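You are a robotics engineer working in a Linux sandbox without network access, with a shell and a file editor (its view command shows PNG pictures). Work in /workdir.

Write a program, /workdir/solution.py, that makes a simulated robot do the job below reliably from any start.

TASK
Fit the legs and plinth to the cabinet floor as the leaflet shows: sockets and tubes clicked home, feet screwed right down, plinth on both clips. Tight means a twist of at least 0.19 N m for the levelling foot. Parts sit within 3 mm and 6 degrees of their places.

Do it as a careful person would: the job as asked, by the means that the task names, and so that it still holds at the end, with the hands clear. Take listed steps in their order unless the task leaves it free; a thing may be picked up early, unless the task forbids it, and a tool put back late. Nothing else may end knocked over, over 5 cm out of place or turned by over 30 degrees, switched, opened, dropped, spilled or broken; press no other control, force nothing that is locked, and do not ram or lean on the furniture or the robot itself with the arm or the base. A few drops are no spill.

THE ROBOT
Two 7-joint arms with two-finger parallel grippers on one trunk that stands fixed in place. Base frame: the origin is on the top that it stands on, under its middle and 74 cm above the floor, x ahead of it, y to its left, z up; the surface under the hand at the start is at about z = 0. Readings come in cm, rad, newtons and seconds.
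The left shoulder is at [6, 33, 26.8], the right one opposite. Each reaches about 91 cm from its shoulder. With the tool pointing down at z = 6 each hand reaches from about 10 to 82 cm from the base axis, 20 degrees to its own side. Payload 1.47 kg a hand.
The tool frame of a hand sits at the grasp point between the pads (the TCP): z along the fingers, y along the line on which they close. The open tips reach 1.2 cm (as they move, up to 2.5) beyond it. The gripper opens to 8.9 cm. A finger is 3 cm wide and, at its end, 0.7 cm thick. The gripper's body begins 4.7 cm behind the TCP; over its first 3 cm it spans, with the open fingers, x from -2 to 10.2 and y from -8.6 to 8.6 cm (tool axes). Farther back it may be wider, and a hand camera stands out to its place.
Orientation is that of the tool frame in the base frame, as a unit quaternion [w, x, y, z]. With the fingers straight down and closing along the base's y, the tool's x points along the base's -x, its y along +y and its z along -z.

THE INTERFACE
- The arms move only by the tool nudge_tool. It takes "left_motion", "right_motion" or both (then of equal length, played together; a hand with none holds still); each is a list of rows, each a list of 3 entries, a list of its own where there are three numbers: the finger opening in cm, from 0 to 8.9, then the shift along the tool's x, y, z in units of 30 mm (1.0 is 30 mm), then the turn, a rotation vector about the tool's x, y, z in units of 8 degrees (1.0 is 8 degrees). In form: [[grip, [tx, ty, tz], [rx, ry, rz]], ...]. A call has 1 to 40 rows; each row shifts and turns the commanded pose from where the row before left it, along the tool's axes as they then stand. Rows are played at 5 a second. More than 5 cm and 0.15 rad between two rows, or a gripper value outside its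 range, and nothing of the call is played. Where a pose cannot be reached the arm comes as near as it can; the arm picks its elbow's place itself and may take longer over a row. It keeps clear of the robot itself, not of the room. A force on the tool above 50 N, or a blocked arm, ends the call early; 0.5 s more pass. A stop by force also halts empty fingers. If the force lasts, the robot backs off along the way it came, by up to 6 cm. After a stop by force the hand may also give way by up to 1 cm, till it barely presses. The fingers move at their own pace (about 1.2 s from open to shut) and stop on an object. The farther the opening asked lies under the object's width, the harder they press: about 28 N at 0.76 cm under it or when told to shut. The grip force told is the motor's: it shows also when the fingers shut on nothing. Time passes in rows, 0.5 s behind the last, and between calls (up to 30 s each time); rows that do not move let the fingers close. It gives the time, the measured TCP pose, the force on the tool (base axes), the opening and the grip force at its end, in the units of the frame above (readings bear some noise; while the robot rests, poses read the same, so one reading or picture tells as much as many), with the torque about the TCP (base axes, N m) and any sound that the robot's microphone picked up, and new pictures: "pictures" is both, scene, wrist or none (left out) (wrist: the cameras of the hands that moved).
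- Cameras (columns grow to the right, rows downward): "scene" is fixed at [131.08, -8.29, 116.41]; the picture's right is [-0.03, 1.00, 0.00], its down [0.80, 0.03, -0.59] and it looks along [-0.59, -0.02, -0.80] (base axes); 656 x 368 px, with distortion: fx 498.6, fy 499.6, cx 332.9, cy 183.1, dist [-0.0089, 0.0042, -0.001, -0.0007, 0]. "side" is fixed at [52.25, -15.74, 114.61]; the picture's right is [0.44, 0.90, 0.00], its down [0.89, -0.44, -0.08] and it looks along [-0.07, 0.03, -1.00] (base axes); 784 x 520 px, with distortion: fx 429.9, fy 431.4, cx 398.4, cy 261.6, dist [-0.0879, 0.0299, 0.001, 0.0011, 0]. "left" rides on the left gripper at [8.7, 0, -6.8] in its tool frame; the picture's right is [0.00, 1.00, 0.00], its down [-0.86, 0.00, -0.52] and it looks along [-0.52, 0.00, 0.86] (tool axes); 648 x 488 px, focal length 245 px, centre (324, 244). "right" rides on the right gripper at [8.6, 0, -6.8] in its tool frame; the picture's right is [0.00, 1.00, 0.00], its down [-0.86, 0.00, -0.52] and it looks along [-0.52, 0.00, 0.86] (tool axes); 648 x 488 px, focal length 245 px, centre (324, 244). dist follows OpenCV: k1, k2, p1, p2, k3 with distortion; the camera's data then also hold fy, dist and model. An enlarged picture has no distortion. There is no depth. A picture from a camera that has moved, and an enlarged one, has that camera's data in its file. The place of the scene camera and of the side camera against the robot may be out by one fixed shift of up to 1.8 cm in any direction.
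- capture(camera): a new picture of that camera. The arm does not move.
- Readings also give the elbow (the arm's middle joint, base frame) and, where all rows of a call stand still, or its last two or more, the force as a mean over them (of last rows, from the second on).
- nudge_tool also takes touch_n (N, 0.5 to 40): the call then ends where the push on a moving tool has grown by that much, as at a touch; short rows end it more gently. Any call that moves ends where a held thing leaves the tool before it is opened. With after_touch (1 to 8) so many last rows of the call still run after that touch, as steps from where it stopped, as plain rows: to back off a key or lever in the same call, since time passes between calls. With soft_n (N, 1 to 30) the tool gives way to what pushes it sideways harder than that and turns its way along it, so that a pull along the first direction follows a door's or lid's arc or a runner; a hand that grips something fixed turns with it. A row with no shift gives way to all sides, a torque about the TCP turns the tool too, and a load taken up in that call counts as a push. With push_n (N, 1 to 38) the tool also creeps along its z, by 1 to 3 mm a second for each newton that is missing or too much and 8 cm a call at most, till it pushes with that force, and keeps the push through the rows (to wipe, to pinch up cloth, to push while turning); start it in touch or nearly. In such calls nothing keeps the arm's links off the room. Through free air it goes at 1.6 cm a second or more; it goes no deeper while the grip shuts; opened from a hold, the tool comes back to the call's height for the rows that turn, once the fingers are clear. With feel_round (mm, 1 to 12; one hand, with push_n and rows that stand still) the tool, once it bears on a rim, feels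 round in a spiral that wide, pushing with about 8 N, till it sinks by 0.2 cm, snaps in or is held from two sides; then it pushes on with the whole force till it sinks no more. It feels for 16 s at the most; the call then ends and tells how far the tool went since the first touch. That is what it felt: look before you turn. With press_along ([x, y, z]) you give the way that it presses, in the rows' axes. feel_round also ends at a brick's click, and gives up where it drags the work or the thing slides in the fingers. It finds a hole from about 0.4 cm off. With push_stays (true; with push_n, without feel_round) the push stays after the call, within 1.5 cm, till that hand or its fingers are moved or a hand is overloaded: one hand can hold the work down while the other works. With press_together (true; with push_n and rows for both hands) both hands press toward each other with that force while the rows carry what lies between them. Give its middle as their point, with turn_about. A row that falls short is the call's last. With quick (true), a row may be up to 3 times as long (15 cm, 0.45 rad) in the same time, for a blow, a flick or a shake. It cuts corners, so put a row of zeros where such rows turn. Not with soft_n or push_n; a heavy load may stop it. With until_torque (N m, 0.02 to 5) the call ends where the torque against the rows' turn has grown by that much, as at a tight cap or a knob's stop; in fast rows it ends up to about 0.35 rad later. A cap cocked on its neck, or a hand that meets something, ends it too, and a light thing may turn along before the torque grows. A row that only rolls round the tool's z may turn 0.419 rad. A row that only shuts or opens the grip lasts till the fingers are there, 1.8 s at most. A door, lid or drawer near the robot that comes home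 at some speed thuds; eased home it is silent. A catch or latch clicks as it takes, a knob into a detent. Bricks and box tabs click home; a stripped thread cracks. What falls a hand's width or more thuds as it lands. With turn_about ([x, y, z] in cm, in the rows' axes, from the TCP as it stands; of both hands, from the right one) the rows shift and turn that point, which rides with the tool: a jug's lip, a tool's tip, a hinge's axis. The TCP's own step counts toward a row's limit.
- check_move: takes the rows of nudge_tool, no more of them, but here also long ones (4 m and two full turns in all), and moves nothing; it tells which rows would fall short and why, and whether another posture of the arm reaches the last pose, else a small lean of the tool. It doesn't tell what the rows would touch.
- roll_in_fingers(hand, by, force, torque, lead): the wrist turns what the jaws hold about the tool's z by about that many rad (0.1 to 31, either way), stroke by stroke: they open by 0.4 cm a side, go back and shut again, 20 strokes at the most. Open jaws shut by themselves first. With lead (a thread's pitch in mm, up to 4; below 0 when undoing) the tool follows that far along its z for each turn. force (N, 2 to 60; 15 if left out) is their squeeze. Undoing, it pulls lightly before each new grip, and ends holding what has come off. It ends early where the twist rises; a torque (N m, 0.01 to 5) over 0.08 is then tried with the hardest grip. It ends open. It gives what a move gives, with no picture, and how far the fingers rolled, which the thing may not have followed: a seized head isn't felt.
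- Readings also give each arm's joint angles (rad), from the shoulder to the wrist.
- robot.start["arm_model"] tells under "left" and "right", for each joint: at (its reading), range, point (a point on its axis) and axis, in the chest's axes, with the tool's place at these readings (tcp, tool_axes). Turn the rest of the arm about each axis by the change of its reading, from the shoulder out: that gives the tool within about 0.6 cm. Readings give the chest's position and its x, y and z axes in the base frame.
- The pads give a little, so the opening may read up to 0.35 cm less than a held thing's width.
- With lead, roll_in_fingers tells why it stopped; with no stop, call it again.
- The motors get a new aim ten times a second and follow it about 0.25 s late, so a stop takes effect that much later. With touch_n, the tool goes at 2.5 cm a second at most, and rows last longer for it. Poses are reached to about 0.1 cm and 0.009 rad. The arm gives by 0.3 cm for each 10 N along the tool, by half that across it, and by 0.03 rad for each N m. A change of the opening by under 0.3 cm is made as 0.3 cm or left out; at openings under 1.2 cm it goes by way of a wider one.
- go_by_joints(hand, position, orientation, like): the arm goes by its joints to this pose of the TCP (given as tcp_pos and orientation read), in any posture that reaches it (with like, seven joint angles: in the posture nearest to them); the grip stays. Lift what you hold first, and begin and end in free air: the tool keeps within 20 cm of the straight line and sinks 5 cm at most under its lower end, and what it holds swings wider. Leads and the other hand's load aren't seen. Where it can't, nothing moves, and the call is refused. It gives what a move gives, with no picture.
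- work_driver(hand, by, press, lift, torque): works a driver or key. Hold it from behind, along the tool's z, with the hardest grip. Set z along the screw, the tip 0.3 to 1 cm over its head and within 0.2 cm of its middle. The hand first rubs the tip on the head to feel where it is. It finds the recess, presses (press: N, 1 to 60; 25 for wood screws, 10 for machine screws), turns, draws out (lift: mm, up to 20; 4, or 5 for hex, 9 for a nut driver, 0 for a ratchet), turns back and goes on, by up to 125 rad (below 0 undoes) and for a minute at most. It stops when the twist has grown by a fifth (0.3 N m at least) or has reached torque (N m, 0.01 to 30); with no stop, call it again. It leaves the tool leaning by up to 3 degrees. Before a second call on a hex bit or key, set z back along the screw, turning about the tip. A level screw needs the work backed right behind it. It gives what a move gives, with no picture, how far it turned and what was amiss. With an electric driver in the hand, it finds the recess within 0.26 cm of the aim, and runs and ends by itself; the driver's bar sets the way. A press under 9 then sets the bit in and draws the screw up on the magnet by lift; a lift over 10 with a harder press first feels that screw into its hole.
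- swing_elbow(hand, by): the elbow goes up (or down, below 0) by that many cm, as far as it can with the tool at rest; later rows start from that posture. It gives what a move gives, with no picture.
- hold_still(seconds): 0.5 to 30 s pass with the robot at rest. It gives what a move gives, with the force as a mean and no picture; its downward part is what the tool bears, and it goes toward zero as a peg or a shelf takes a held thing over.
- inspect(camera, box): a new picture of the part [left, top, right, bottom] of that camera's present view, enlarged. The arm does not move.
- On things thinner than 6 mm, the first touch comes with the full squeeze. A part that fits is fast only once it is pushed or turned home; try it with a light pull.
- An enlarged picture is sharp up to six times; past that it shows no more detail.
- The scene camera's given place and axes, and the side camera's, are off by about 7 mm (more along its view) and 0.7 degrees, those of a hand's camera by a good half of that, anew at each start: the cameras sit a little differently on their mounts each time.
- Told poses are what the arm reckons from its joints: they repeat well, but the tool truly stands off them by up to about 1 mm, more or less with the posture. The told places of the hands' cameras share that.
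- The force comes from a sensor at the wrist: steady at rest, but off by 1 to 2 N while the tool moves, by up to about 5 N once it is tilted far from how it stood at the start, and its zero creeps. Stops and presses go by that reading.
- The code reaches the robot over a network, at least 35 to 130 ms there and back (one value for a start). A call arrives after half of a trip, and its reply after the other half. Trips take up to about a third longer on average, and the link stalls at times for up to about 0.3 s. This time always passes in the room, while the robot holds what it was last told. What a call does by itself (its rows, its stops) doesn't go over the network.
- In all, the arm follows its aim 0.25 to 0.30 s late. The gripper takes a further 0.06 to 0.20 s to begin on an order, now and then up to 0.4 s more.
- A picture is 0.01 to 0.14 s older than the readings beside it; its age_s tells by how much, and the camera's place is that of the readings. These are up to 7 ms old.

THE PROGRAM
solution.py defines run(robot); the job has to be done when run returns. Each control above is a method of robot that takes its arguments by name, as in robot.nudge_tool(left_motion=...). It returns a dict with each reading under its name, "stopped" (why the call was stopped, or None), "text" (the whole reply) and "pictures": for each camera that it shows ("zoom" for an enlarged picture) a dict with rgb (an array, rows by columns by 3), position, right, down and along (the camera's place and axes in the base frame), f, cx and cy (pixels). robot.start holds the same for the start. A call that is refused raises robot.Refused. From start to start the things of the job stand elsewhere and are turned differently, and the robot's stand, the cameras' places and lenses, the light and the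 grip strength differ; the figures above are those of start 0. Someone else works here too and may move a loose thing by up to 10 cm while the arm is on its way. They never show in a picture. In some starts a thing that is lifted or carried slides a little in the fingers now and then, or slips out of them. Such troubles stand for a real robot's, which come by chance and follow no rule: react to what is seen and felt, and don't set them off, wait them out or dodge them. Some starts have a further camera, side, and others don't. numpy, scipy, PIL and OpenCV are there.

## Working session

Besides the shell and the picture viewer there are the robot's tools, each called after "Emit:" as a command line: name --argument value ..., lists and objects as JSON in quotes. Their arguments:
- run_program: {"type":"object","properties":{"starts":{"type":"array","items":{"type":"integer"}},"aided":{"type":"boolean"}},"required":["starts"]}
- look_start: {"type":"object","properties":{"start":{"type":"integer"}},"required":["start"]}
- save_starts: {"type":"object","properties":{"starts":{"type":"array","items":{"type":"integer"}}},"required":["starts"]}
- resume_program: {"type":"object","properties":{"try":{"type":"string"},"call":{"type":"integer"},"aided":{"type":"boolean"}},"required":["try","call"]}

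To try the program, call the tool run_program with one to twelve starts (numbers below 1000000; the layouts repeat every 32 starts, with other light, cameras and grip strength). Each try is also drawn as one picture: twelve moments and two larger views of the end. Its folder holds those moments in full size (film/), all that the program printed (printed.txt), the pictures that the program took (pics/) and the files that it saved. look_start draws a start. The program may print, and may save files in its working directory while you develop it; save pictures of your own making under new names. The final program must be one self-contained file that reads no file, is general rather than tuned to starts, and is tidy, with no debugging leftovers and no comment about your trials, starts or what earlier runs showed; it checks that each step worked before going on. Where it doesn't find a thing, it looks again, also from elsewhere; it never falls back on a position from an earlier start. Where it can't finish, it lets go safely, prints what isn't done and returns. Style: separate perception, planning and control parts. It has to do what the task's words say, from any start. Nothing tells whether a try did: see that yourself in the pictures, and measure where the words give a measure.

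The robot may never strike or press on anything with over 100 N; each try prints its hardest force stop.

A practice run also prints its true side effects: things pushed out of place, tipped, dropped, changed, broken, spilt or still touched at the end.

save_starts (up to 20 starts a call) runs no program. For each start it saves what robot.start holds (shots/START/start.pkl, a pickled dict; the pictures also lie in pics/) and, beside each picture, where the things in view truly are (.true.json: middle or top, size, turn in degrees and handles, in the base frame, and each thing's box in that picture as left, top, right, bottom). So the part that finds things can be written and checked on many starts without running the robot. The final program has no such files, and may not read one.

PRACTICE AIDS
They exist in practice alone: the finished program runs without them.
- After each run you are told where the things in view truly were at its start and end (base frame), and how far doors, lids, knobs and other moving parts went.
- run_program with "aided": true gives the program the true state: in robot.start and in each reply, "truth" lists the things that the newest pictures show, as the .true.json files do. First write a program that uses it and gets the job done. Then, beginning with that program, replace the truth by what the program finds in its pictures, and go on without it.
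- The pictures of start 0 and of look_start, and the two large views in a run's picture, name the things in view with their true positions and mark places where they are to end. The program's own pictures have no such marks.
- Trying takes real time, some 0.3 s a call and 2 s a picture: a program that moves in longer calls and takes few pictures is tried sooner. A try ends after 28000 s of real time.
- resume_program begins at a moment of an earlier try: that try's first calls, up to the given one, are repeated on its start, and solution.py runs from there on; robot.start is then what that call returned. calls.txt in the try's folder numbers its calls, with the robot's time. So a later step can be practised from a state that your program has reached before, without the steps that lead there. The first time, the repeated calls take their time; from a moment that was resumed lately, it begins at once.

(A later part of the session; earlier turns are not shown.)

View /workdir/tmp/m.png

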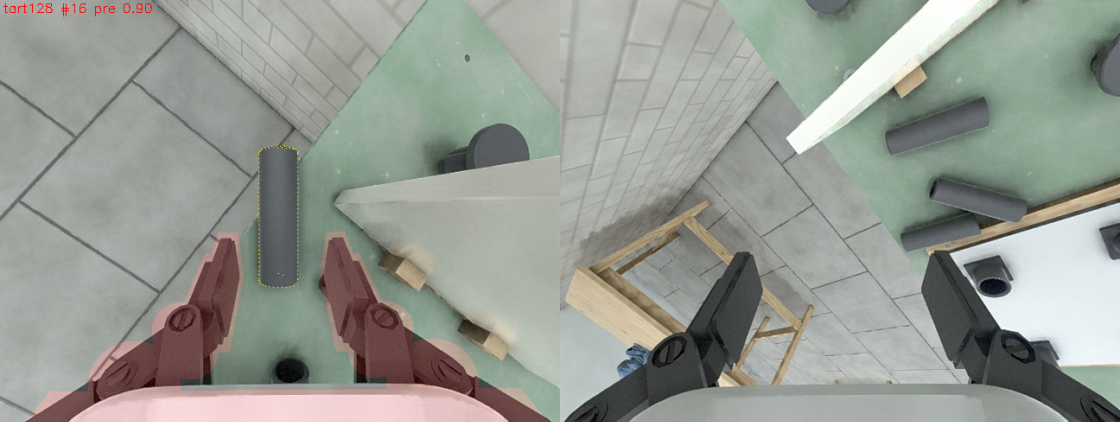

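```bash
cd /workdir && ls && wc -l src/* && cat build.py && cat tmp/drop.txt && ls runs | tail -12
```

```text
an0.py
build.py
dbg.txt
dev.py
dims.py
ed.py
fake.py
lg.sh
mont.py
pics
runs
shots
show.py
solution.py
src
st.py
start0
t1.py
t2.py
tmp
    55 src/dbg.py
    36 src/e1.py
    38 src/e2.py
    24 src/e3.py
    31 src/e4.py
    39 src/e5.py
    47 src/e6.py
    34 src/kin0.py
    45 src/kin1.py
    53 src/lib0.py
   395 src/p1_base.py
   170 src/p2a.py
   171 src/p2b.py
   161 src/p2c.py
   194 src/p3a.py
   205 src/p3b.py
   159 src/p4a.py
   735 src/p4b.py
  2592 total
import glob,sys
final='final' in sys.argv
src=''.join(open(f).read() for f in sorted(glob.glob('/workdir/src/p[1-4]*.py')))
if final: src=''.join(l for l in src.splitlines(True) if not l.rstrip().endswith('#DBG'))
else: src+=open('/workdir/src/dbg.py').read()
compile(src,'solution.py','exec'); open('/workdir/solution.py','w').write(src); print(len(src.splitlines()),'lines')
0
036_start107
037_start98
038_start128
038_start129
038_start130
038_start132
038_start134
038_start135
038_start137
038_start138
038_start140
038_start141
```

```bash
cd /workdir && cat src/p4b.py
```

```text
class Fitter:
    """Does the job step by step, and keeps track of where the things are."""

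    def __init__(self, robot):
        readings = dict(robot.start)
        DBG.prepare(robot, readings)  #DBG
        self.arms = {hand: Arm(robot, hand, readings) for hand in HANDS}
        self.things = [Thing(shape, pose()) for shape in (MAST, BEHIND, UNSEEN)]
        self.things += [Thing(COLUMN, pose(arm.kinematics.shoulder * (1, 1, 0))) for arm in self.arms.values()]
        self.panels = {}        # the panel's pose as each arm reckons it
        self.missing = [SOCKET, TUBE, FOOT] * 4 + [CLIP] * 2
        self.placed = {}        # (shape, station) -> the thing that was put there
        self.doubted = []       # things that may not be where they were last seen
        self.studied = []       # tubes whose ends have been told apart
        self.active = self.arms["right"]    # the arm that last took something
        self.to_do = [(shape, station) for shape in SEATS for station in range({CLIP: 2, PLINTH: 1}.get(shape, 4))]

    # ---- getting about

    def other(self, arm):
        return next(other for other in self.arms.values() if other is not arm)

    def without(self, *things):
        return [thing for thing in self.things if thing not in things]

    def of(self, *shapes):
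        return [thing for thing in self.things if thing.shape in shapes]

    def loose(self, shapes=SEATS):
        return [thing for thing in self.without(*self.placed.values()) if thing.shape in shapes]

    def space(self, arm, *ignored):
        """The arm's room once the other arm, unless it holds something, is parked."""
        other = self.other(arm)
        body = other.body(other.joints if other.load else other.parked)
        return Space(arm.kinematics, self.without(arm.load, *ignored), body, arm.barred)

    def travel(self, arm, joints):
        other = self.other(arm)
        space = Space(arm.kinematics, self.without(arm.load), other.body(other.joints))
        route = space.route(arm.joints, joints, arm.outline())
        try:
            if route is None:
                raise Refusal(f"the {arm.hand} arm has no clear way")
            for posture in route:
                DBG.maybe_drop(arm, posture)  #DBG
                arm.swing(posture)
        except Refusal:
            arm.barred.append(joints)
            DBG.say(" BARRED", route is None, arm.joints.round(3).tolist(), joints.round(3).tolist(), arm.gap)  #DBG
            raise

    def park(self, arm):
        if not arm.is_at(PARKING[arm.hand], 1.0):
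            self.travel(arm, arm.parked)

    def go_to(self, arm, tool):
        joints, reachable = arm.kinematics.solve(tool[None], spare=0.01)
        if not reachable[0]:
            raise Refusal(f"the {arm.hand} arm cannot reach its goal")
        self.travel(arm, joints[0])

    def go_over(self, thing, gap):
        """Bring a hand upright over a thing's axis, its fingertips 1 cm above the top; gives the arm and the pose."""
        top = thing.pose @ pose((2 * thing.shape.centre[2] + tip_reach(gap) + 1.0) * Z)
        tools = top @ turn(Z, rad(np.arange(0, 360, 15))) @ DOWN
        for arm in (self.active, self.other(self.active)):
            if found := nearest_posture(self.space(arm), arm.joints, tools, hand_balls(gap)):
                self.active = arm
                self.park(self.other(arm))
                arm.set_gap(gap)
                self.travel(arm, found[1])
                return arm, tools[found[0]]
        raise Setback(f"there is no room for a hand over the {thing.shape.name}")

    # ---- finding things

    def tour(self, arm, target, count, details=(None,), **placing):
        """Views of a target from several sides: at each, one enlarged round each set of points in `details`."""
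        postures = viewpoints(self.space(arm), arm.camera.told, arm.joints, target, count, **placing)
        views, other = [], self.other(arm)
        if postures and not other.load:
            self.park(other)
        for joints in postures:
            with suppress(Refusal):
                self.travel(arm, joints)
                arm.set_gap(FULL_OPEN)
                views += [arm.look(other, points) for points in details]
        return views

    def find_panel(self):
        """A first, rough pose of the panel, which may be out by half a turn."""
        arm, other = self.arms["right"], self.arms["left"]
        for each in (arm, other):
            each.move(raised(each.tool, max(33 - each.tool[2, 3], 0)), step=3.0)
        self.park(other)
        for x, y, z, yaw in ((45, -5, 40, 50), (45, -5, 33, 140), (40, 15, 36, 180), (48, -28, 36, 180)):
            self.go_to(arm, pose([x, y, z]) @ turn(Z, rad(yaw)) @ DOWN @ turn(Y, rad(18)))
            if match := match_holes(arm.look(other)):
                return match[0]
        raise Setback("the cabinet floor was not found")

    def survey(self):
        """Calibrate both cameras on the panel's holes, then find everything on the table."""
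        panel, views = self.find_panel(), {}
        for hand, zones in (("right", ((-25, 22, 3), (-33, -3, 5))), ("left", ((32, 3, 4),))):
            arm, holes = self.arms[hand], apply(panel, HOLES)
            views[hand] = self.tour(arm, holes.mean(axis=0), 4, aside=20, details=(None, holes))
            panel = calibrate(arm.camera, views[hand], heading(panel))
            if not self.panels:
                panel = face_plinth_side(panel, views[hand])
                self.things += [Thing(PANEL, panel), Thing(BEYOND, panel)]
            for x, y, count in zones:
                views[hand] += self.tour(arm, apply(panel, [x, y, PANEL_TOP]), count)
            self.panels[hand] = calibrate(arm.camera, views[hand], heading(panel))
        self.find_fixtures([view for view in views["right"] + views["left"] if view.is_wide])

    def find_fixtures(self, views):
        """Find the leaflet and the plinth, looking from more places until both are seen, then the parts."""
        panel, arm = self.panels["right"], self.arms["right"]
        unseen = self.of(UNSEEN)
        for shape in (LEAFLET, PLINTH):
            for x, y in ((-20, 30), (-38, 0), (5, 30), (None, None)):
                found = Survey(views, panel, *BENCH).find([shape], self.without(*unseen))
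                if found or x is None:
                    break
                views += self.tour(arm, apply(panel, [x, y, 0]), 3, span=46.0)
            if not found:
                raise Setback(f"the {shape.name} was not found")
            self.things += found
        self.things = self.without(*unseen)
        for stand, thing in zip((EASEL, RACK), self.of(LEAFLET, PLINTH)):
            self.things.append(Thing(stand, pose(thing.pose[:3, 3] * (1, 1, 0)) @ turn(Z, heading(thing.pose))))
        self.note_parts(Survey(views, panel, *BENCH))

    def note_parts(self, survey, fallen=False):
        survey.allow_for({*self.of(MAST, COLUMN, LEAFLET, PLINTH), *self.placed.values()})
        for thing in survey.find(self.missing, self.things, fallen):
            self.things.append(thing)
            self.missing.remove(thing.shape)
        DBG.world(self)  #DBG

    def best_placed(self, spot):
        """The arm that can best look round this spot."""
        return min(self.arms.values(), key=lambda arm: abs(np.linalg.norm((spot - arm.kinematics.shoulder)[:2]) - 38))

    def search(self, middle, radius=18.0):
        """Look round a place, and find anew all the small loose parts that are there."""
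        arm = self.best_placed(middle)
        views = self.tour(arm, middle * (1, 1, 0) + 3 * Z, 5, span=30.0)
        if len(views) < 4:
            views += self.tour(self.other(arm), middle * (1, 1, 0), 4)
        for thing in self.loose(SMALL):
            if np.abs(thing.centre - middle)[:2].max() < radius:
                self.forget(thing)
        reach = np.full(2, radius + 8)
        DBG.search(self, views, middle)  #DBG
        self.note_parts(Survey(views, pose(middle * (1, 1, 0)), -reach, reach), fallen=True)

    def forget(self, thing):
        self.things.remove(thing)
        self.missing.append(thing.shape)

    def find_again(self, thing):
        if thing.shape is PLINTH:
            return self.find_plinth(thing)
        self.forget(thing)
        self.search(thing.centre)

    def find_plinth(self, plinth):
        """Find where the plinth stands; until then, the arms keep clear of its last place."""
        views, others = [], self.without(plinth, *self.of(RACK, CLIP))
        for middle in (plinth.top, self.of(RACK)[0].centre, self.of(PANEL)[0].centre):
            views += self.tour(self.arms["right"], middle, 4, span=40.0)
            if found := Survey(views, self.panels["right"], *BENCH).find([PLINTH], others, fallen=True):
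                plinth.pose = found[0].pose
                return
        raise DeadEnd("the plinth was not found standing anywhere")

    def search_widely(self, shape):
        """Unless a loose part of this shape is known, search the whole table for one, twice if need be."""
        zones = (-30, -3), (28, -3), (0, 0), (-25, 20), (25, 20), (-48, 5), (0, 25), (48, -3)
        for shift, zone in itertools.product(((0, 0), (4, -7)), zones):
            if not self.loose([shape]):
                self.search(apply(self.panels["right"], [*np.add(zone, shift), 0]))
        if not self.loose([shape]):
            raise DeadEnd(f"no loose {shape.name} was found on the table")

    def study_tubes(self):
        """Look closely at the loose tubes to learn which end of each is the tapered one."""
        while tubes := [tube for tube in self.loose([TUBE]) if tube not in self.studied]:
            tubes = [tube for tube in tubes if np.linalg.norm(tube.centre - tubes[0].centre) < 24]
            middle, outlines = np.mean([tube.centre for tube in tubes], axis=0), [tube.corners for tube in tubes]
            views = self.tour(self.best_placed(middle), middle, 3, span=28.0, details=outlines)
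            for n, tube in enumerate(tubes):
                ways, shares = tell_ends(tube, views[n::len(tubes)], self.without(tube))
                DBG.say(" ends", tube.centre.round(), shares.round(2).tolist())  #DBG
                if len(shares) < 2 or shares.mean(axis=0).max() < 0.55:
                    self.doubted = [tube]
                    raise Setback("a tube is not where it was")
                standing = lean(tube.pose) < 0.5
                tube.pose = ways[np.argmax(shares.sum(axis=0) + (0.2 * standing, 0))]
                self.studied.append(tube)

    # ---- moving parts

    def place_of(self, shape, station, hand, height):
        if shape is PLINTH:
            a, b = (apply(self.placed[CLIP, n].pose, PIN_OUT * Y) for n in range(2))
            between = pose([*(a + b)[:2] / 2, height]) @ turn(Z, np.arctan2(a[1] - b[1], a[0] - b[0]))
            return between @ pose(EYE_OUT * Y)
        return self.panels[hand] @ pose([*STATIONS[station], height])

    def centring(self, plinth_pose):
        """The shift that brings the plinth midway between the legs."""
        panel = self.panels["right"]
        return pose(panel[:3, 0] * ((panel - plinth_pose)[:3, 3] @ panel[:3, 0]))

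    def spaces(self, thing):
        """Each arm's room for handling this thing, the arm that is already at work first."""
        return {arm.hand: self.space(arm, thing) for arm in (self.active, self.other(self.active))}

    def seize(self, thing, transfer):
        """Look at the thing from just above it, then close the fingers on it."""
        arm = self.active = self.arms[transfer.hand]
        DBG.say("take", thing.shape.name, thing.centre.round(1), transfer.hand, transfer.dbg, np.degrees([tilt(thing.pose @ transfer.grasp), tilt(transfer.target @ transfer.grasp)]).round())  #DBG
        self.park(self.other(arm))
        arm.set_gap(transfer.opening)
        away = BACK_OFF
        if thing.shape is PLINTH:       # it is seen best from as high as the arm reaches
            heights = away + np.arange(1, 5)
            away += arm.kinematics.solve(raised(thing.pose @ transfer.grasp, heights), spare=0.04)[1].sum()
        self.go_to(arm, backed_off(thing.pose @ transfer.grasp, away))
        view = arm.look(self.other(arm))
        seen, share = fit_resting(thing, [view], self.without(thing), 0.6)
        DBG.fit("pre", view, thing, seen, share, self.without(thing))  #DBG
        self.doubted = [near for near in self.loose() if np.linalg.norm(near.centre - thing.centre) < 22
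                        and has_gone(near, view, self.without(near))]
        if self.doubted or share < 0.4:
            self.doubted = self.doubted or [thing]
            raise Setback(f"a {self.doubted[0].shape.name} is not where it was")
        thing.pose, tool = seen.pose, seen.pose @ transfer.grasp
        if room_to_take(self.space(arm, thing), tool[None], transfer.width)[1][0] < 0.03:
            raise Setback(f"the {thing.shape.name} has to be taken another way")
        self.doubted = [thing]
        try:
            arm.move(backed_off(tool, away - 0.5))
            if arm.move(tool, step=0.5, touch=6) and distance(arm.tool, tool) > 0.25:
                raise Setback(f"the fingers met something on their way to the {thing.shape.name}")
            arm.grasp(thing, inverse(transfer.grasp), transfer.width)
        except Setback:
            arm.set_gap(transfer.opening)
            arm.move(backed_off(tool, away))
            arm.barred.append(arm.joints)
            raise
        return arm

    def take(self, thing, transfer):
        """Pick a thing up, and bring it away from the table's edge."""
        arm = self.seize(thing, transfer)
        if thing.shape is PLINTH:
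            self.carry_low(arm, transfer.target)
            return arm
        arm.move(backed_off(arm.tool), step=1.2)
        goal = raised(transfer.target, BACK_OFF) @ transfer.grasp
        for joints in way_inland(self.space(arm), self.panels[arm.hand], arm.joints, goal, arm.outline()):
            with suppress(Refusal):
                self.travel(arm, joints)
        return arm

    def carry_low(self, arm, target):
        """Carry the plinth to beside its target, slowly and so low that it cannot fall out of the fingers' reach."""
        def level(T):
            return pose([*T[:2, 3], seat.rest + seat.stroke]) @ turn(Z, heading(T)) @ inverse(arm.held)

        def lift():
            arm.move(level(arm.load.pose), step=0.6)
            self.watch(arm)
            arm.move(level(arm.load.pose), step=0.6)

        seat = SEATS[PLINTH]
        lift()
        for stop in plinth_lane(self.place_of(PLINTH, 0, arm.hand, seat.rest), arm.load.pose, target):
            for tries_left in range(3, -1, -1):
                if not arm.move(level(stop), step=1.0, touch=5):
                    break
                DBG.say(" carry stopped", arm.load.centre.round(1), arm.readings[arm.hand + "_contact_force"])  #DBG
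                if not tries_left:
                    raise Setback("the plinth meets something on its way")
< truncated lines 292-425 >
...ove(raised(arm.tool, BACK_OFF))
                self.find_again(thing)
                return True
        return False

    def make_way(self, parts, targets, stroke):
        """Set one of the parts down where it can be taken to a target or, failing that, what is in their way."""
        def at_once(there):
            return plan_transfer(self.spaces(part), there, targets, stroke)

        def in_two_moves(there):
            floor = there.corners[:, 2].min()
            return plan_staging(self.spaces(part), there, [np.r_[there.centre[:2], floor]], at_once)

        def out_of_the_way(there):
            return lean(there.pose) < lean(thing.pose) + 0.1 and distance(there.pose, thing.pose) > 8

        def nearness(thing):
            return min(np.linalg.norm(thing.centre - part.centre) for part in parts)

        for serves, part in itertools.product((at_once, in_two_moves), parts):
            if part.shape in SMALL and self.stage(part, serves):
                return
        for thing in sorted(self.loose(SMALL), key=nearness):
            if nearness(thing) < 14 and self.stage(thing, out_of_the_way):
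                return
        if any(part.shape in SMALL and self.shove(part) for part in parts):
            return
        for arm in self.arms.values():
            arm.barred.clear()
        self.doubted = parts[:1]
        raise Setback(f"no {parts[0].shape.name} can be taken where it lies")

    def clear_place(self, fitted):
        """Move loose parts away from where this one is to be."""
        for thing in self.loose(SMALL):
            if thing in self.things and overlap(thing, fitted) > -1.0:
                if not self.stage(thing, lambda there: overlap(there, fitted) < -1.5):
                    self.shove(thing)

    def choose(self, shape, station):
        """A loose part for this station and the transfer that brings it there; parts are restaged if need be."""
        def merit(part, transfer):
            lies_on_something = part.corners[:, 2].min() > 0.8
            return transfer.merit + 0.03 * (transfer.hand == self.active.hand) + lies_on_something

        seat = SEATS[shape]
        targets = look_alikes(shape, self.place_of(shape, station, "right", seat.rest))
        self.clear_place(Thing(shape, targets[0]))
        for _ in range(4):
            self.search_widely(shape)
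            if shape is TUBE:
                self.study_tubes()
            plans = [(thing, transfer) for thing in self.loose([shape])
                     if (transfer := plan_transfer(self.spaces(thing), thing, targets, seat.stroke))]
            if plans:
                return max(plans, key=lambda plan: merit(*plan))
            self.make_way(self.loose([shape]), targets, seat.stroke)
        raise Setback(f"no way was found to bring a {shape.name} to its place")

    def bring(self, shape, station):
        """Fetch a part and put it loosely into its place."""
        seat = SEATS[shape]
        thing, transfer = self.choose(shape, station)
        arm = self.take(thing, transfer)
        arm.clicks = 0
        for (kind, number), fitted in self.placed.items():
            fitted.pose[:2, 3] = self.place_of(kind, number, arm.hand, 0)[:2, 3]
        place = self.place_of(shape, station, arm.hand, seat.rest)
        mate = {SOCKET: Thing(HOLE_GROUP, raised(place, PANEL_TOP - seat.rest)), PLINTH: None,
                TUBE: self.placed.get((SOCKET, station))}.get(shape, self.placed.get((TUBE, station)))
        self.insert(arm, look_alikes(shape, place, 5), seat, mate)
        self.placed[shape, station], self.doubted = thing, []
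        if shape is PLINTH:
            arm.settle(self.centring(place) @ arm.tool)
        self.let_go(arm)
        thing.pose = place

    # ---- fastening

    def reject(self, thing, complaint):
        """A part does not sit as it should: count it as loose again, and as one to be looked for."""
        step = next(step for step, part in self.placed.items() if part is thing)
        del self.placed[step]
        if step not in self.to_do:
            self.to_do.insert(0, step)
        self.doubted = [thing]
        raise Setback(f"the {thing.shape.name} {complaint}")

    def click_home(self, thing):
        """Press on a socket's or tube's rim with the fingertips until it snaps in."""
        wall = thing.shape.pieces[0]
        arm, tool = self.go_over(thing, round(wall.half[0] + wall.bore - 0.8, 1))
        arm.clicks = 0
        on_rim = arm.move(raised(tool, -1.6), step=0.3, touch=4) and arm.is_at(raised(tool, -1.0), 0.6)
        z0 = arm.tool[2, 3]  #DBG
        for force in (25, 31, 38):
            if on_rim and not arm.clicks:
                arm.push(force, soft_n=2)
                DBG.say(" press", force, arm.clicks, round(z0 - tool[2, 3], 2), round(arm.tool[2, 3] - tool[2, 3], 2))  #DBG
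        if on_rim and not arm.clicks:
            arm.move(raised(arm.tool, -0.25), step=0.04, touch=6)
        arm.move(raised(tool, 2.0))
        if not arm.clicks:
            self.reject(thing, "did not click")

    def screw_down(self, foot):
        """Run the foot down its thread in long strokes, then tighten it."""
        width, seat = 2 * FOOT.pieces[0].half[0], SEATS[FOOT]
        arm, tool = self.go_over(foot, width + 1.0)
        arm.move(raised(tool, -2.4), step=0.5, touch=6)
        to_turn = 2 * np.pi * ((foot.pose[2, 3] - seat.home) / THREAD_PITCH - 0.45)
        while to_turn > 0.1:
            way = arm.kinematics.signs[6]
            arm.set_gap(width + 1.0)
            arm.roll(-2.7 - way * arm.joints[6])
            arm.settle(pose([*tool[:2, 3], arm.tool[2, 3]]) @ turn(Z, heading(arm.tool) + np.pi) @ DOWN)
            arm.set_gap(width - 1.0)
            stopped = arm.roll(min(to_turn, 5.4), push_n=4, until_torque=0.2)["stopped"]
            DBG.say(" stroke", (arm.tool - tool)[:3, 3].round(2), arm.joints[6], arm.readings[arm.hand + "_torque"], arm.readings[arm.hand + "_contact_force"], stopped)  #DBG
            to_turn = 0 if stopped else to_turn - 5.4
        foot.pose[2, 3] = seat.home
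        arm.set_gap(width + 1.0)
        arm.roll(-1.5 - arm.kinematics.signs[6] * arm.joints[6])
        reply = arm.call("roll_in_fingers", hand=arm.hand, by=25, force=20, torque=TIGHT, lead=10 * THREAD_PITCH)
        DBG.say(" roll", (arm.tool - tool)[:3, 3].round(2), reply["stopped"], reply["text"][-45:])  #DBG
        arm.asked_gap = float(width + 1.2)
        arm.move(raised(arm.tool, 5.0))
        if "torque asked" not in (reply["stopped"] or ""):
            raise Setback("the foot did not come tight")

    def measure(self, thing):
        """Look closely at a part in its seat and note just where it sits; tells whether it was seen there."""
        for arm in (self.arms["right"], self.arms["left"]):
            views = self.tour(arm, thing.top, 3, details=[thing.corners], span=27.0)
            seen, share = fit_seated(thing, views, self.without(thing))
            for view in views: DBG.fit("meas", view, thing, seen, share, self.without(thing), self.panels[arm.hand], view is not views[0])  #DBG
            if share > 0.45 and distance(seen.pose, thing.pose) < 0.5:
                thing.pose = seen.pose
                return True
        return False

    def aim_clip(self, station):
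        """Turn a clip by its pin until that points straight at the plinth's side."""
        def askew():
            return rotation_between(clip.pose, goal)[2]

        clip, goal = self.placed[CLIP, station], self.place_of(CLIP, station, "right", SEATS[CLIP].home)
        for allowed in rad([2.5, 2.5, 4.5]):
            if not self.measure(clip):
                self.reject(clip, "is not on its tube")
            if abs(askew()) < allowed:
                return
            if transfer := plan_transfer(self.spaces(clip), clip, goal[None], BACK_OFF, BY_THE_PIN):
                with suppress(Refusal):
                    self.seize(clip, transfer).settle(clip.pose @ turn(Z, askew()) @ transfer.grasp)
                    self.let_go(self.active)
                    clip.pose = goal.copy()
        raise Setback("a clip's pin does not point at the plinth's side")

    def locate_legs(self):
        """Take the panel's pose anew from its legs: it has play in its frame, and the screwing shifts it."""
        legs = Thing(LEGS, self.panels["right"])
        views = self.tour(self.arms["right"], legs.top, 3, details=[legs.corners], span=32.0)
        seen, share = fit_resting(legs, views, self.of(PLINTH, CLIP), 0.4)
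        for view in views: DBG.fit("LEGS", view, legs, seen, share, [], None, view is not views[0])  #DBG
        if share > 0.4:
            self.panels["right"] = seen.pose

    def ready_clips(self):
        """Aim both clips for the plinth; a plinth that has missed them goes back to its rack first."""
        rack = raised(self.of(RACK)[0].pose, RACK_FLOOR)
        for plinth in self.loose([PLINTH]):
            if distance(plinth.pose, self.place_of(PLINTH, 0, "right", PANEL_TOP)) < 8:
                if transfer := plan_transfer(self.spaces(plinth), plinth, rack[None], BACK_OFF):
                    self.put_aside(self.seize(plinth, transfer))
                    self.find_plinth(plinth)
        self.locate_legs()
        for station in range(2):
            self.aim_clip(station)

    def check_seated(self, thing):
        """Look whether a part stands where it was fastened."""
        view = self.active.look(self.other(self.active), thing.corners)
        seen, share = fit_resting(thing, [view], self.without(thing), 0.6)
        DBG.fit("seat", view, thing, seen, share, self.without(thing))  #DBG
        if not (share > 0.5 and distance(seen.pose, thing.pose) < 0.4 or self.measure(thing)):
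            self.reject(thing, "is not in its place")

    def check_plinth(self, plinth):
        """Look whether both pins stand in the plinth's eyes."""
        clips = [self.placed[CLIP, n] for n in range(2)]
        if not self.measure(plinth):
            self.reject(plinth, "is not in its place")
        for clip in clips:
            self.measure(clip)
        pins = np.array([apply(clip.pose, PIN_OUT * Y) for clip in clips])
        eyes = apply(plinth.pose, grid(STATIONS[:2, 0], [-EYE_OUT], [0]))
        DBG.say(" pin-eye", (pins - eyes).round(2).tolist())  #DBG
        if np.linalg.norm((pins - eyes)[:, :2], axis=1).max() > 0.8:
            self.reject(plinth, "is not on both pins")

    def align_plinth(self, plinth):
        """Slide the plinth along, the clips turning with it, until it is midway between the legs."""
        for allowed in (0.11, 0.13, 0.22):
            self.check_plinth(plinth)
            shift = self.centring(plinth.pose)
            DBG.say(" off centre", shift[:3, 3].round(2))  #DBG
            if distance(shift, pose()) < allowed:
                return
            if transfer := plan_transfer(self.spaces(plinth), plinth, plinth.pose[None], BACK_OFF):
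                arm = self.seize(plinth, transfer)
                arm.settle(shift @ arm.tool)
                self.let_go(arm)
                plinth.pose = self.centring(plinth.pose) @ plinth.pose
        raise Setback("the plinth is not midway between the legs")

    def fit(self, shape, station):
        """One step of the leaflet: bring a part, fasten it and check it."""
        if (shape, station) not in self.placed:
            if shape is PLINTH:
                self.ready_clips()
            self.bring(shape, station)
        thing = self.placed[shape, station]
        if shape in (SOCKET, TUBE) and not self.active.clicks:
            self.click_home(thing)
        elif shape is FOOT:
            self.screw_down(thing)
        thing.pose[2, 3] = SEATS[shape].home
        if shape is CLIP:
            self.aim_clip(station)
        elif shape is PLINTH:
            self.align_plinth(thing)
        else:
            self.check_seated(thing)

    # ---- the whole job

    def search_the_work(self, shape, station):
        """A part that is found nowhere else may have fallen into its place, or onto what has been fitted."""
        seat, panel = SEATS[shape], self.panels["right"]
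        thing = Thing(shape, self.place_of(shape, station, self.active.hand, seat.rest if shape is FOOT else seat.home))
        if self.measure(thing):
            self.placed[shape, station] = thing
        else:
            views = self.tour(self.arms["right"], apply(panel, 6 * Z), 5, span=34.0)
            thing = views and find_perched(shape, views, panel, self.things)
        if thing:
            self.things.append(thing)
            self.missing.remove(shape)

    def recover(self, shape, station):
        """After a setback: put down what is held, and look again for what may have moved."""
        if self.active.load in self.placed.values():
            self.let_go(self.active)
        elif self.active.load:
            self.put_aside(self.active)
        while self.doubted:
            thing = self.doubted.pop()
            if thing in self.loose():
                self.find_again(thing)
        if shape in self.missing and (shape, station) not in self.placed:
            self.search_the_work(shape, station)

    def next_step(self):
        """The next step in the leaflet's order; stations far from the parts come first."""
        shape = self.to_do[0][0]
        parts = [thing.pose for thing in self.loose([shape])]
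        return max((step for step in self.to_do if step[0] is shape),
                   key=lambda step: sum(distance(self.place_of(*step, "right", 0), part) for part in parts))

    def work(self):
        DBG.resume(self)  #DBG
        self.survey()
        while self.to_do:
            DBG.checkpoint(self)  #DBG
            step = self.next_step()
            for attempts_left in range(7, -1, -1):
                try:
                    self.recover(*step)
                    self.fit(*step)
                    break
                except Setback as setback:
                    if not attempts_left or isinstance(setback, DeadEnd):
                        raise
                    print(f"Trying again: {setback}.")
            self.to_do.remove(step)

    def withdraw(self):
        """Set down gently whatever is still held, and take both hands away from the work."""
        for arm in (self.active, self.other(self.active)):
            with suppress(Setback):
                if arm.load:
                    arm.move(raised(arm.tool, -arm.tool[2, 3]), step=0.5, touch=4)
            with suppress(Setback):
                if arm.load:
                    self.let_go(arm)
            with suppress(Setback):
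                self.park(arm)


def run(robot):
    fitter = Fitter(robot)
    try:
        fitter.work()
    except Setback as setback:
        print(f"Giving up: {setback}.")
        print("Not done:", ", ".join(f"{shape.name} {station + 1}" for shape, station in fitter.to_do))
    finally:
        DBG.end(fitter)  #DBG
        fitter.withdraw()
```

```bash
cd /workdir && sed -n 288,428p src/p4b.py
```

```text
                    break
                DBG.say(" carry stopped", arm.load.centre.round(1), arm.readings[arm.hand + "_contact_force"])  #DBG
                if not tries_left:
                    raise Setback("the plinth meets something on its way")
                lift()
            DBG.say(" carried", arm.joints[2], self.space(arm).room_at(arm.joints[None], arm.outline()))  #DBG
            with suppress(Refusal):
                self.go_to(arm, arm.tool)       # brings the elbow back up
        lift()

    def note_hold(self, arm, views, frame=pose()):
        """Note how the load sits in the fingers; `frame` leads from the arm's reckoning to that of the views."""
        part, others = Thing(arm.load.shape, frame @ arm.load.pose), self.without(arm.load)
        seen, share = fit_held(part, frame @ arm.tool, views, others, arm.knocked)
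        for view in views: DBG.fit("held", view, part, seen, share, others, arm.tool, view is not views[0])  #DBG
        if share > 0.35:
            arm.load.pose = inverse(frame) @ seen.pose
            arm.held = inverse(arm.tool) @ arm.load.pose

    def watch(self, arm):
        """See with the other arm's camera how the plinth sits in the fingers; the legs tie the two arms together."""
        other = self.other(arm)
        legs = Thing(LEGS, self.panels[other.hand])
        shown = np.vstack([arm.load.corners, legs.corners])
        if views := self.tour(other, arm.load.centre, 2, details=[shown], span=46.0, slants=(40, 48, 56)):
            seen, share = fit_edges(legs, views, [arm.load], freedoms_of(LEGS, (X, Y, Z)), 0.4)
            DBG.fit("legs", views[0], legs, seen, share, [arm.load], arm.tool)  #DBG
            self.note_hold(arm, views, (seen if share > 0.3 else legs).pose @ inverse(self.panels[arm.hand]))
        self.park(other)

    def sight(self, arm, mate):
        """See how the part sits in the fingers; gives by how much its mate is off from where it was expected."""
        if arm.load.shape is PLINTH:
            self.watch(arm)
            return np.zeros(3)
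        view = arm.look(self.other(arm), np.vstack([thing.corners for thing in (arm.load, mate) if thing]))
        self.note_hold(arm, [view])
        if mate:
            others = self.without(mate, *self.of(PANEL))
            seen, share = fit_edges(mate, [view], others, freedoms_of(mate.shape, (X, Y)), 0.25)
            DBG.fit("mate", view, mate, seen, share, others, arm.tool)  #DBG
            if share > 0.62:
                return seen.centre - mate.centre
        return np.zeros(3)

    def hover(self, arm, targets, height, mate=None):
        """Bring the held part over one of the target poses; gives the tool pose that would put it there."""
        for _ in range(4):
            target = plan_put(self.space(arm), arm.joints, arm.held, arm.width, targets, height)
            if target is None:
                break
            with suppress(Refusal):
                self.go_to(arm, raised(target, height) @ inverse(arm.held))
                tool = pose(self.sight(arm, mate)) @ nearest_alike(arm.load, target) @ inverse(arm.held)
                if arm.is_at(raised(tool, height), 0.7):
                    return tool
        raise Setback(f"the {arm.load.shape.name} cannot be brought to its place as it is held")

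    def insert(self, arm, targets, seat, mate):
        """Lower the held part into its seat; the targets are its poses where it comes to rest."""
        def height():
            return arm.load.pose[2, 3]

        def binds():
            """A clip that binds on its tube would lift the panel if pulled; once let go, it slides down."""
            depth = seat.mouth - height()
            return depth > 1.3 or depth > 0.3 and arm.move(raised(arm.tool, depth), step=0.15, touch=3.5)

        entered = seat.rest + min(0.5 * (seat.mouth - seat.rest), 0.5)
        for _ in range(3):
            tool = self.hover(arm, targets, seat.stroke, mate)
            arm.settle(raised(tool, seat.mouth + 0.5 - seat.rest))
            arm.move(raised(tool, max(seat.mouth - 1.0 - seat.rest, -0.1)), step=0.15, touch=4)
            DBG.say(" enter", round(height(), 2))  #DBG
            if height() > max(seat.mouth - 0.7, entered):
                arm.push(8, feel_round=4)
                tool = raised(arm.tool, seat.rest - height())
            if entered < height() < seat.mouth - 0.3:
                arm.move(tool, step=0.4, touch=10)
            DBG.say(" in", round(height(), 2), arm.readings[arm.hand + "_contact_force"])  #DBG
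            if height() < entered or arm.load.shape is CLIP and binds():
                return
            arm.knocked = True
            arm.move(raised(arm.tool, seat.rest + seat.stroke - height()), step=1.0)
        raise Setback(f"the {arm.load.shape.name} does not go into its place")

    def let_go(self, arm):
        """Open the fingers and lift them clear of the part, and of the leg that it is on."""
        top = max(thing.top[2] for thing in self.of(*SEATS)
                  if np.linalg.norm((thing.pose - arm.load.pose)[:2, 3]) < 1.0)
        arm.release()
        lowest = carry(arm.tool, hand_balls(arm.gap))[:, 2].min()
        arm.move(backed_off(arm.tool, np.clip(top + 1.5 - lowest, 2.0, 11.0)))

    def set_down(self, arm, targets):
        tool = self.hover(arm, targets, BACK_OFF)
        arm.move(raised(tool, 0.6), step=0.5, touch=4)
        arm.move(raised(tool, -0.1), step=0.15, touch=3)
        self.let_go(arm)

    def put_aside(self, arm):
        """Set down what the arm holds: the plinth in its rack, a small part wherever there is room."""
        part = arm.load
        if part.shape is PLINTH:
            rack = raised(self.of(RACK)[0].pose, RACK_FLOOR)
            self.carry_low(arm, rack)
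            return self.set_down(arm, rack[None])
        spots = free_spots(self.panels["right"], self.without(part), part.centre)
        gaps = 0, 0.7, 1.5, 3       # the fingertips may stand out below the part
        for gap, rest, spot in itertools.product(gaps, part.shape.rests, spots):
            targets = resting_poses(part.shape, rest, spot + gap * Z).reshape(-1, 4, 4)
            if plan_put(self.space(arm), arm.joints, arm.held, arm.width, targets, BACK_OFF) is not None:
                return self.set_down(arm, targets)
        raise Setback(f"there is no place to set the {part.shape.name} down")

    def stage(self, thing, serves):
        """Move a thing into the open, to a pose that `serves`; tells whether there was a way."""
        spots = free_spots(self.panels["right"], self.without(thing), thing.centre)
        if transfer := plan_staging(self.spaces(thing), thing, spots, serves):
            self.set_down(self.take(thing, transfer), look_alikes(thing.shape, transfer.target))
            self.doubted = []
            if thing.shape.tips and lean(transfer.target) > 0.1:
                self.find_again(thing)
        return transfer is not None

    def shove(self, thing):
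        """Push a thing that the fingers cannot get round into the open; tells whether there was a way."""
        for hand, space in self.spaces(thing).items():
            if stroke := plan_shove(space, self.panels[hand], thing):
                arm = self.active = self.arms[hand]
                DBG.say("shove", thing.shape.name, thing.centre.round(1), (stroke[1] - stroke[0])[:2, 3].round(1))  #DBG
                self.park(self.other(arm))
                arm.set_gap(0)
                self.go_to(arm, raised(stroke[0], BACK_OFF))
                self.doubted = [thing]
                if not arm.move(stroke[0], step=0.5, touch=5):
                    arm.move(stroke[1], step=0.3, touch=6)
                arm.move(raised(arm.tool, BACK_OFF))
                self.find_again(thing)
                return True
        return False
```

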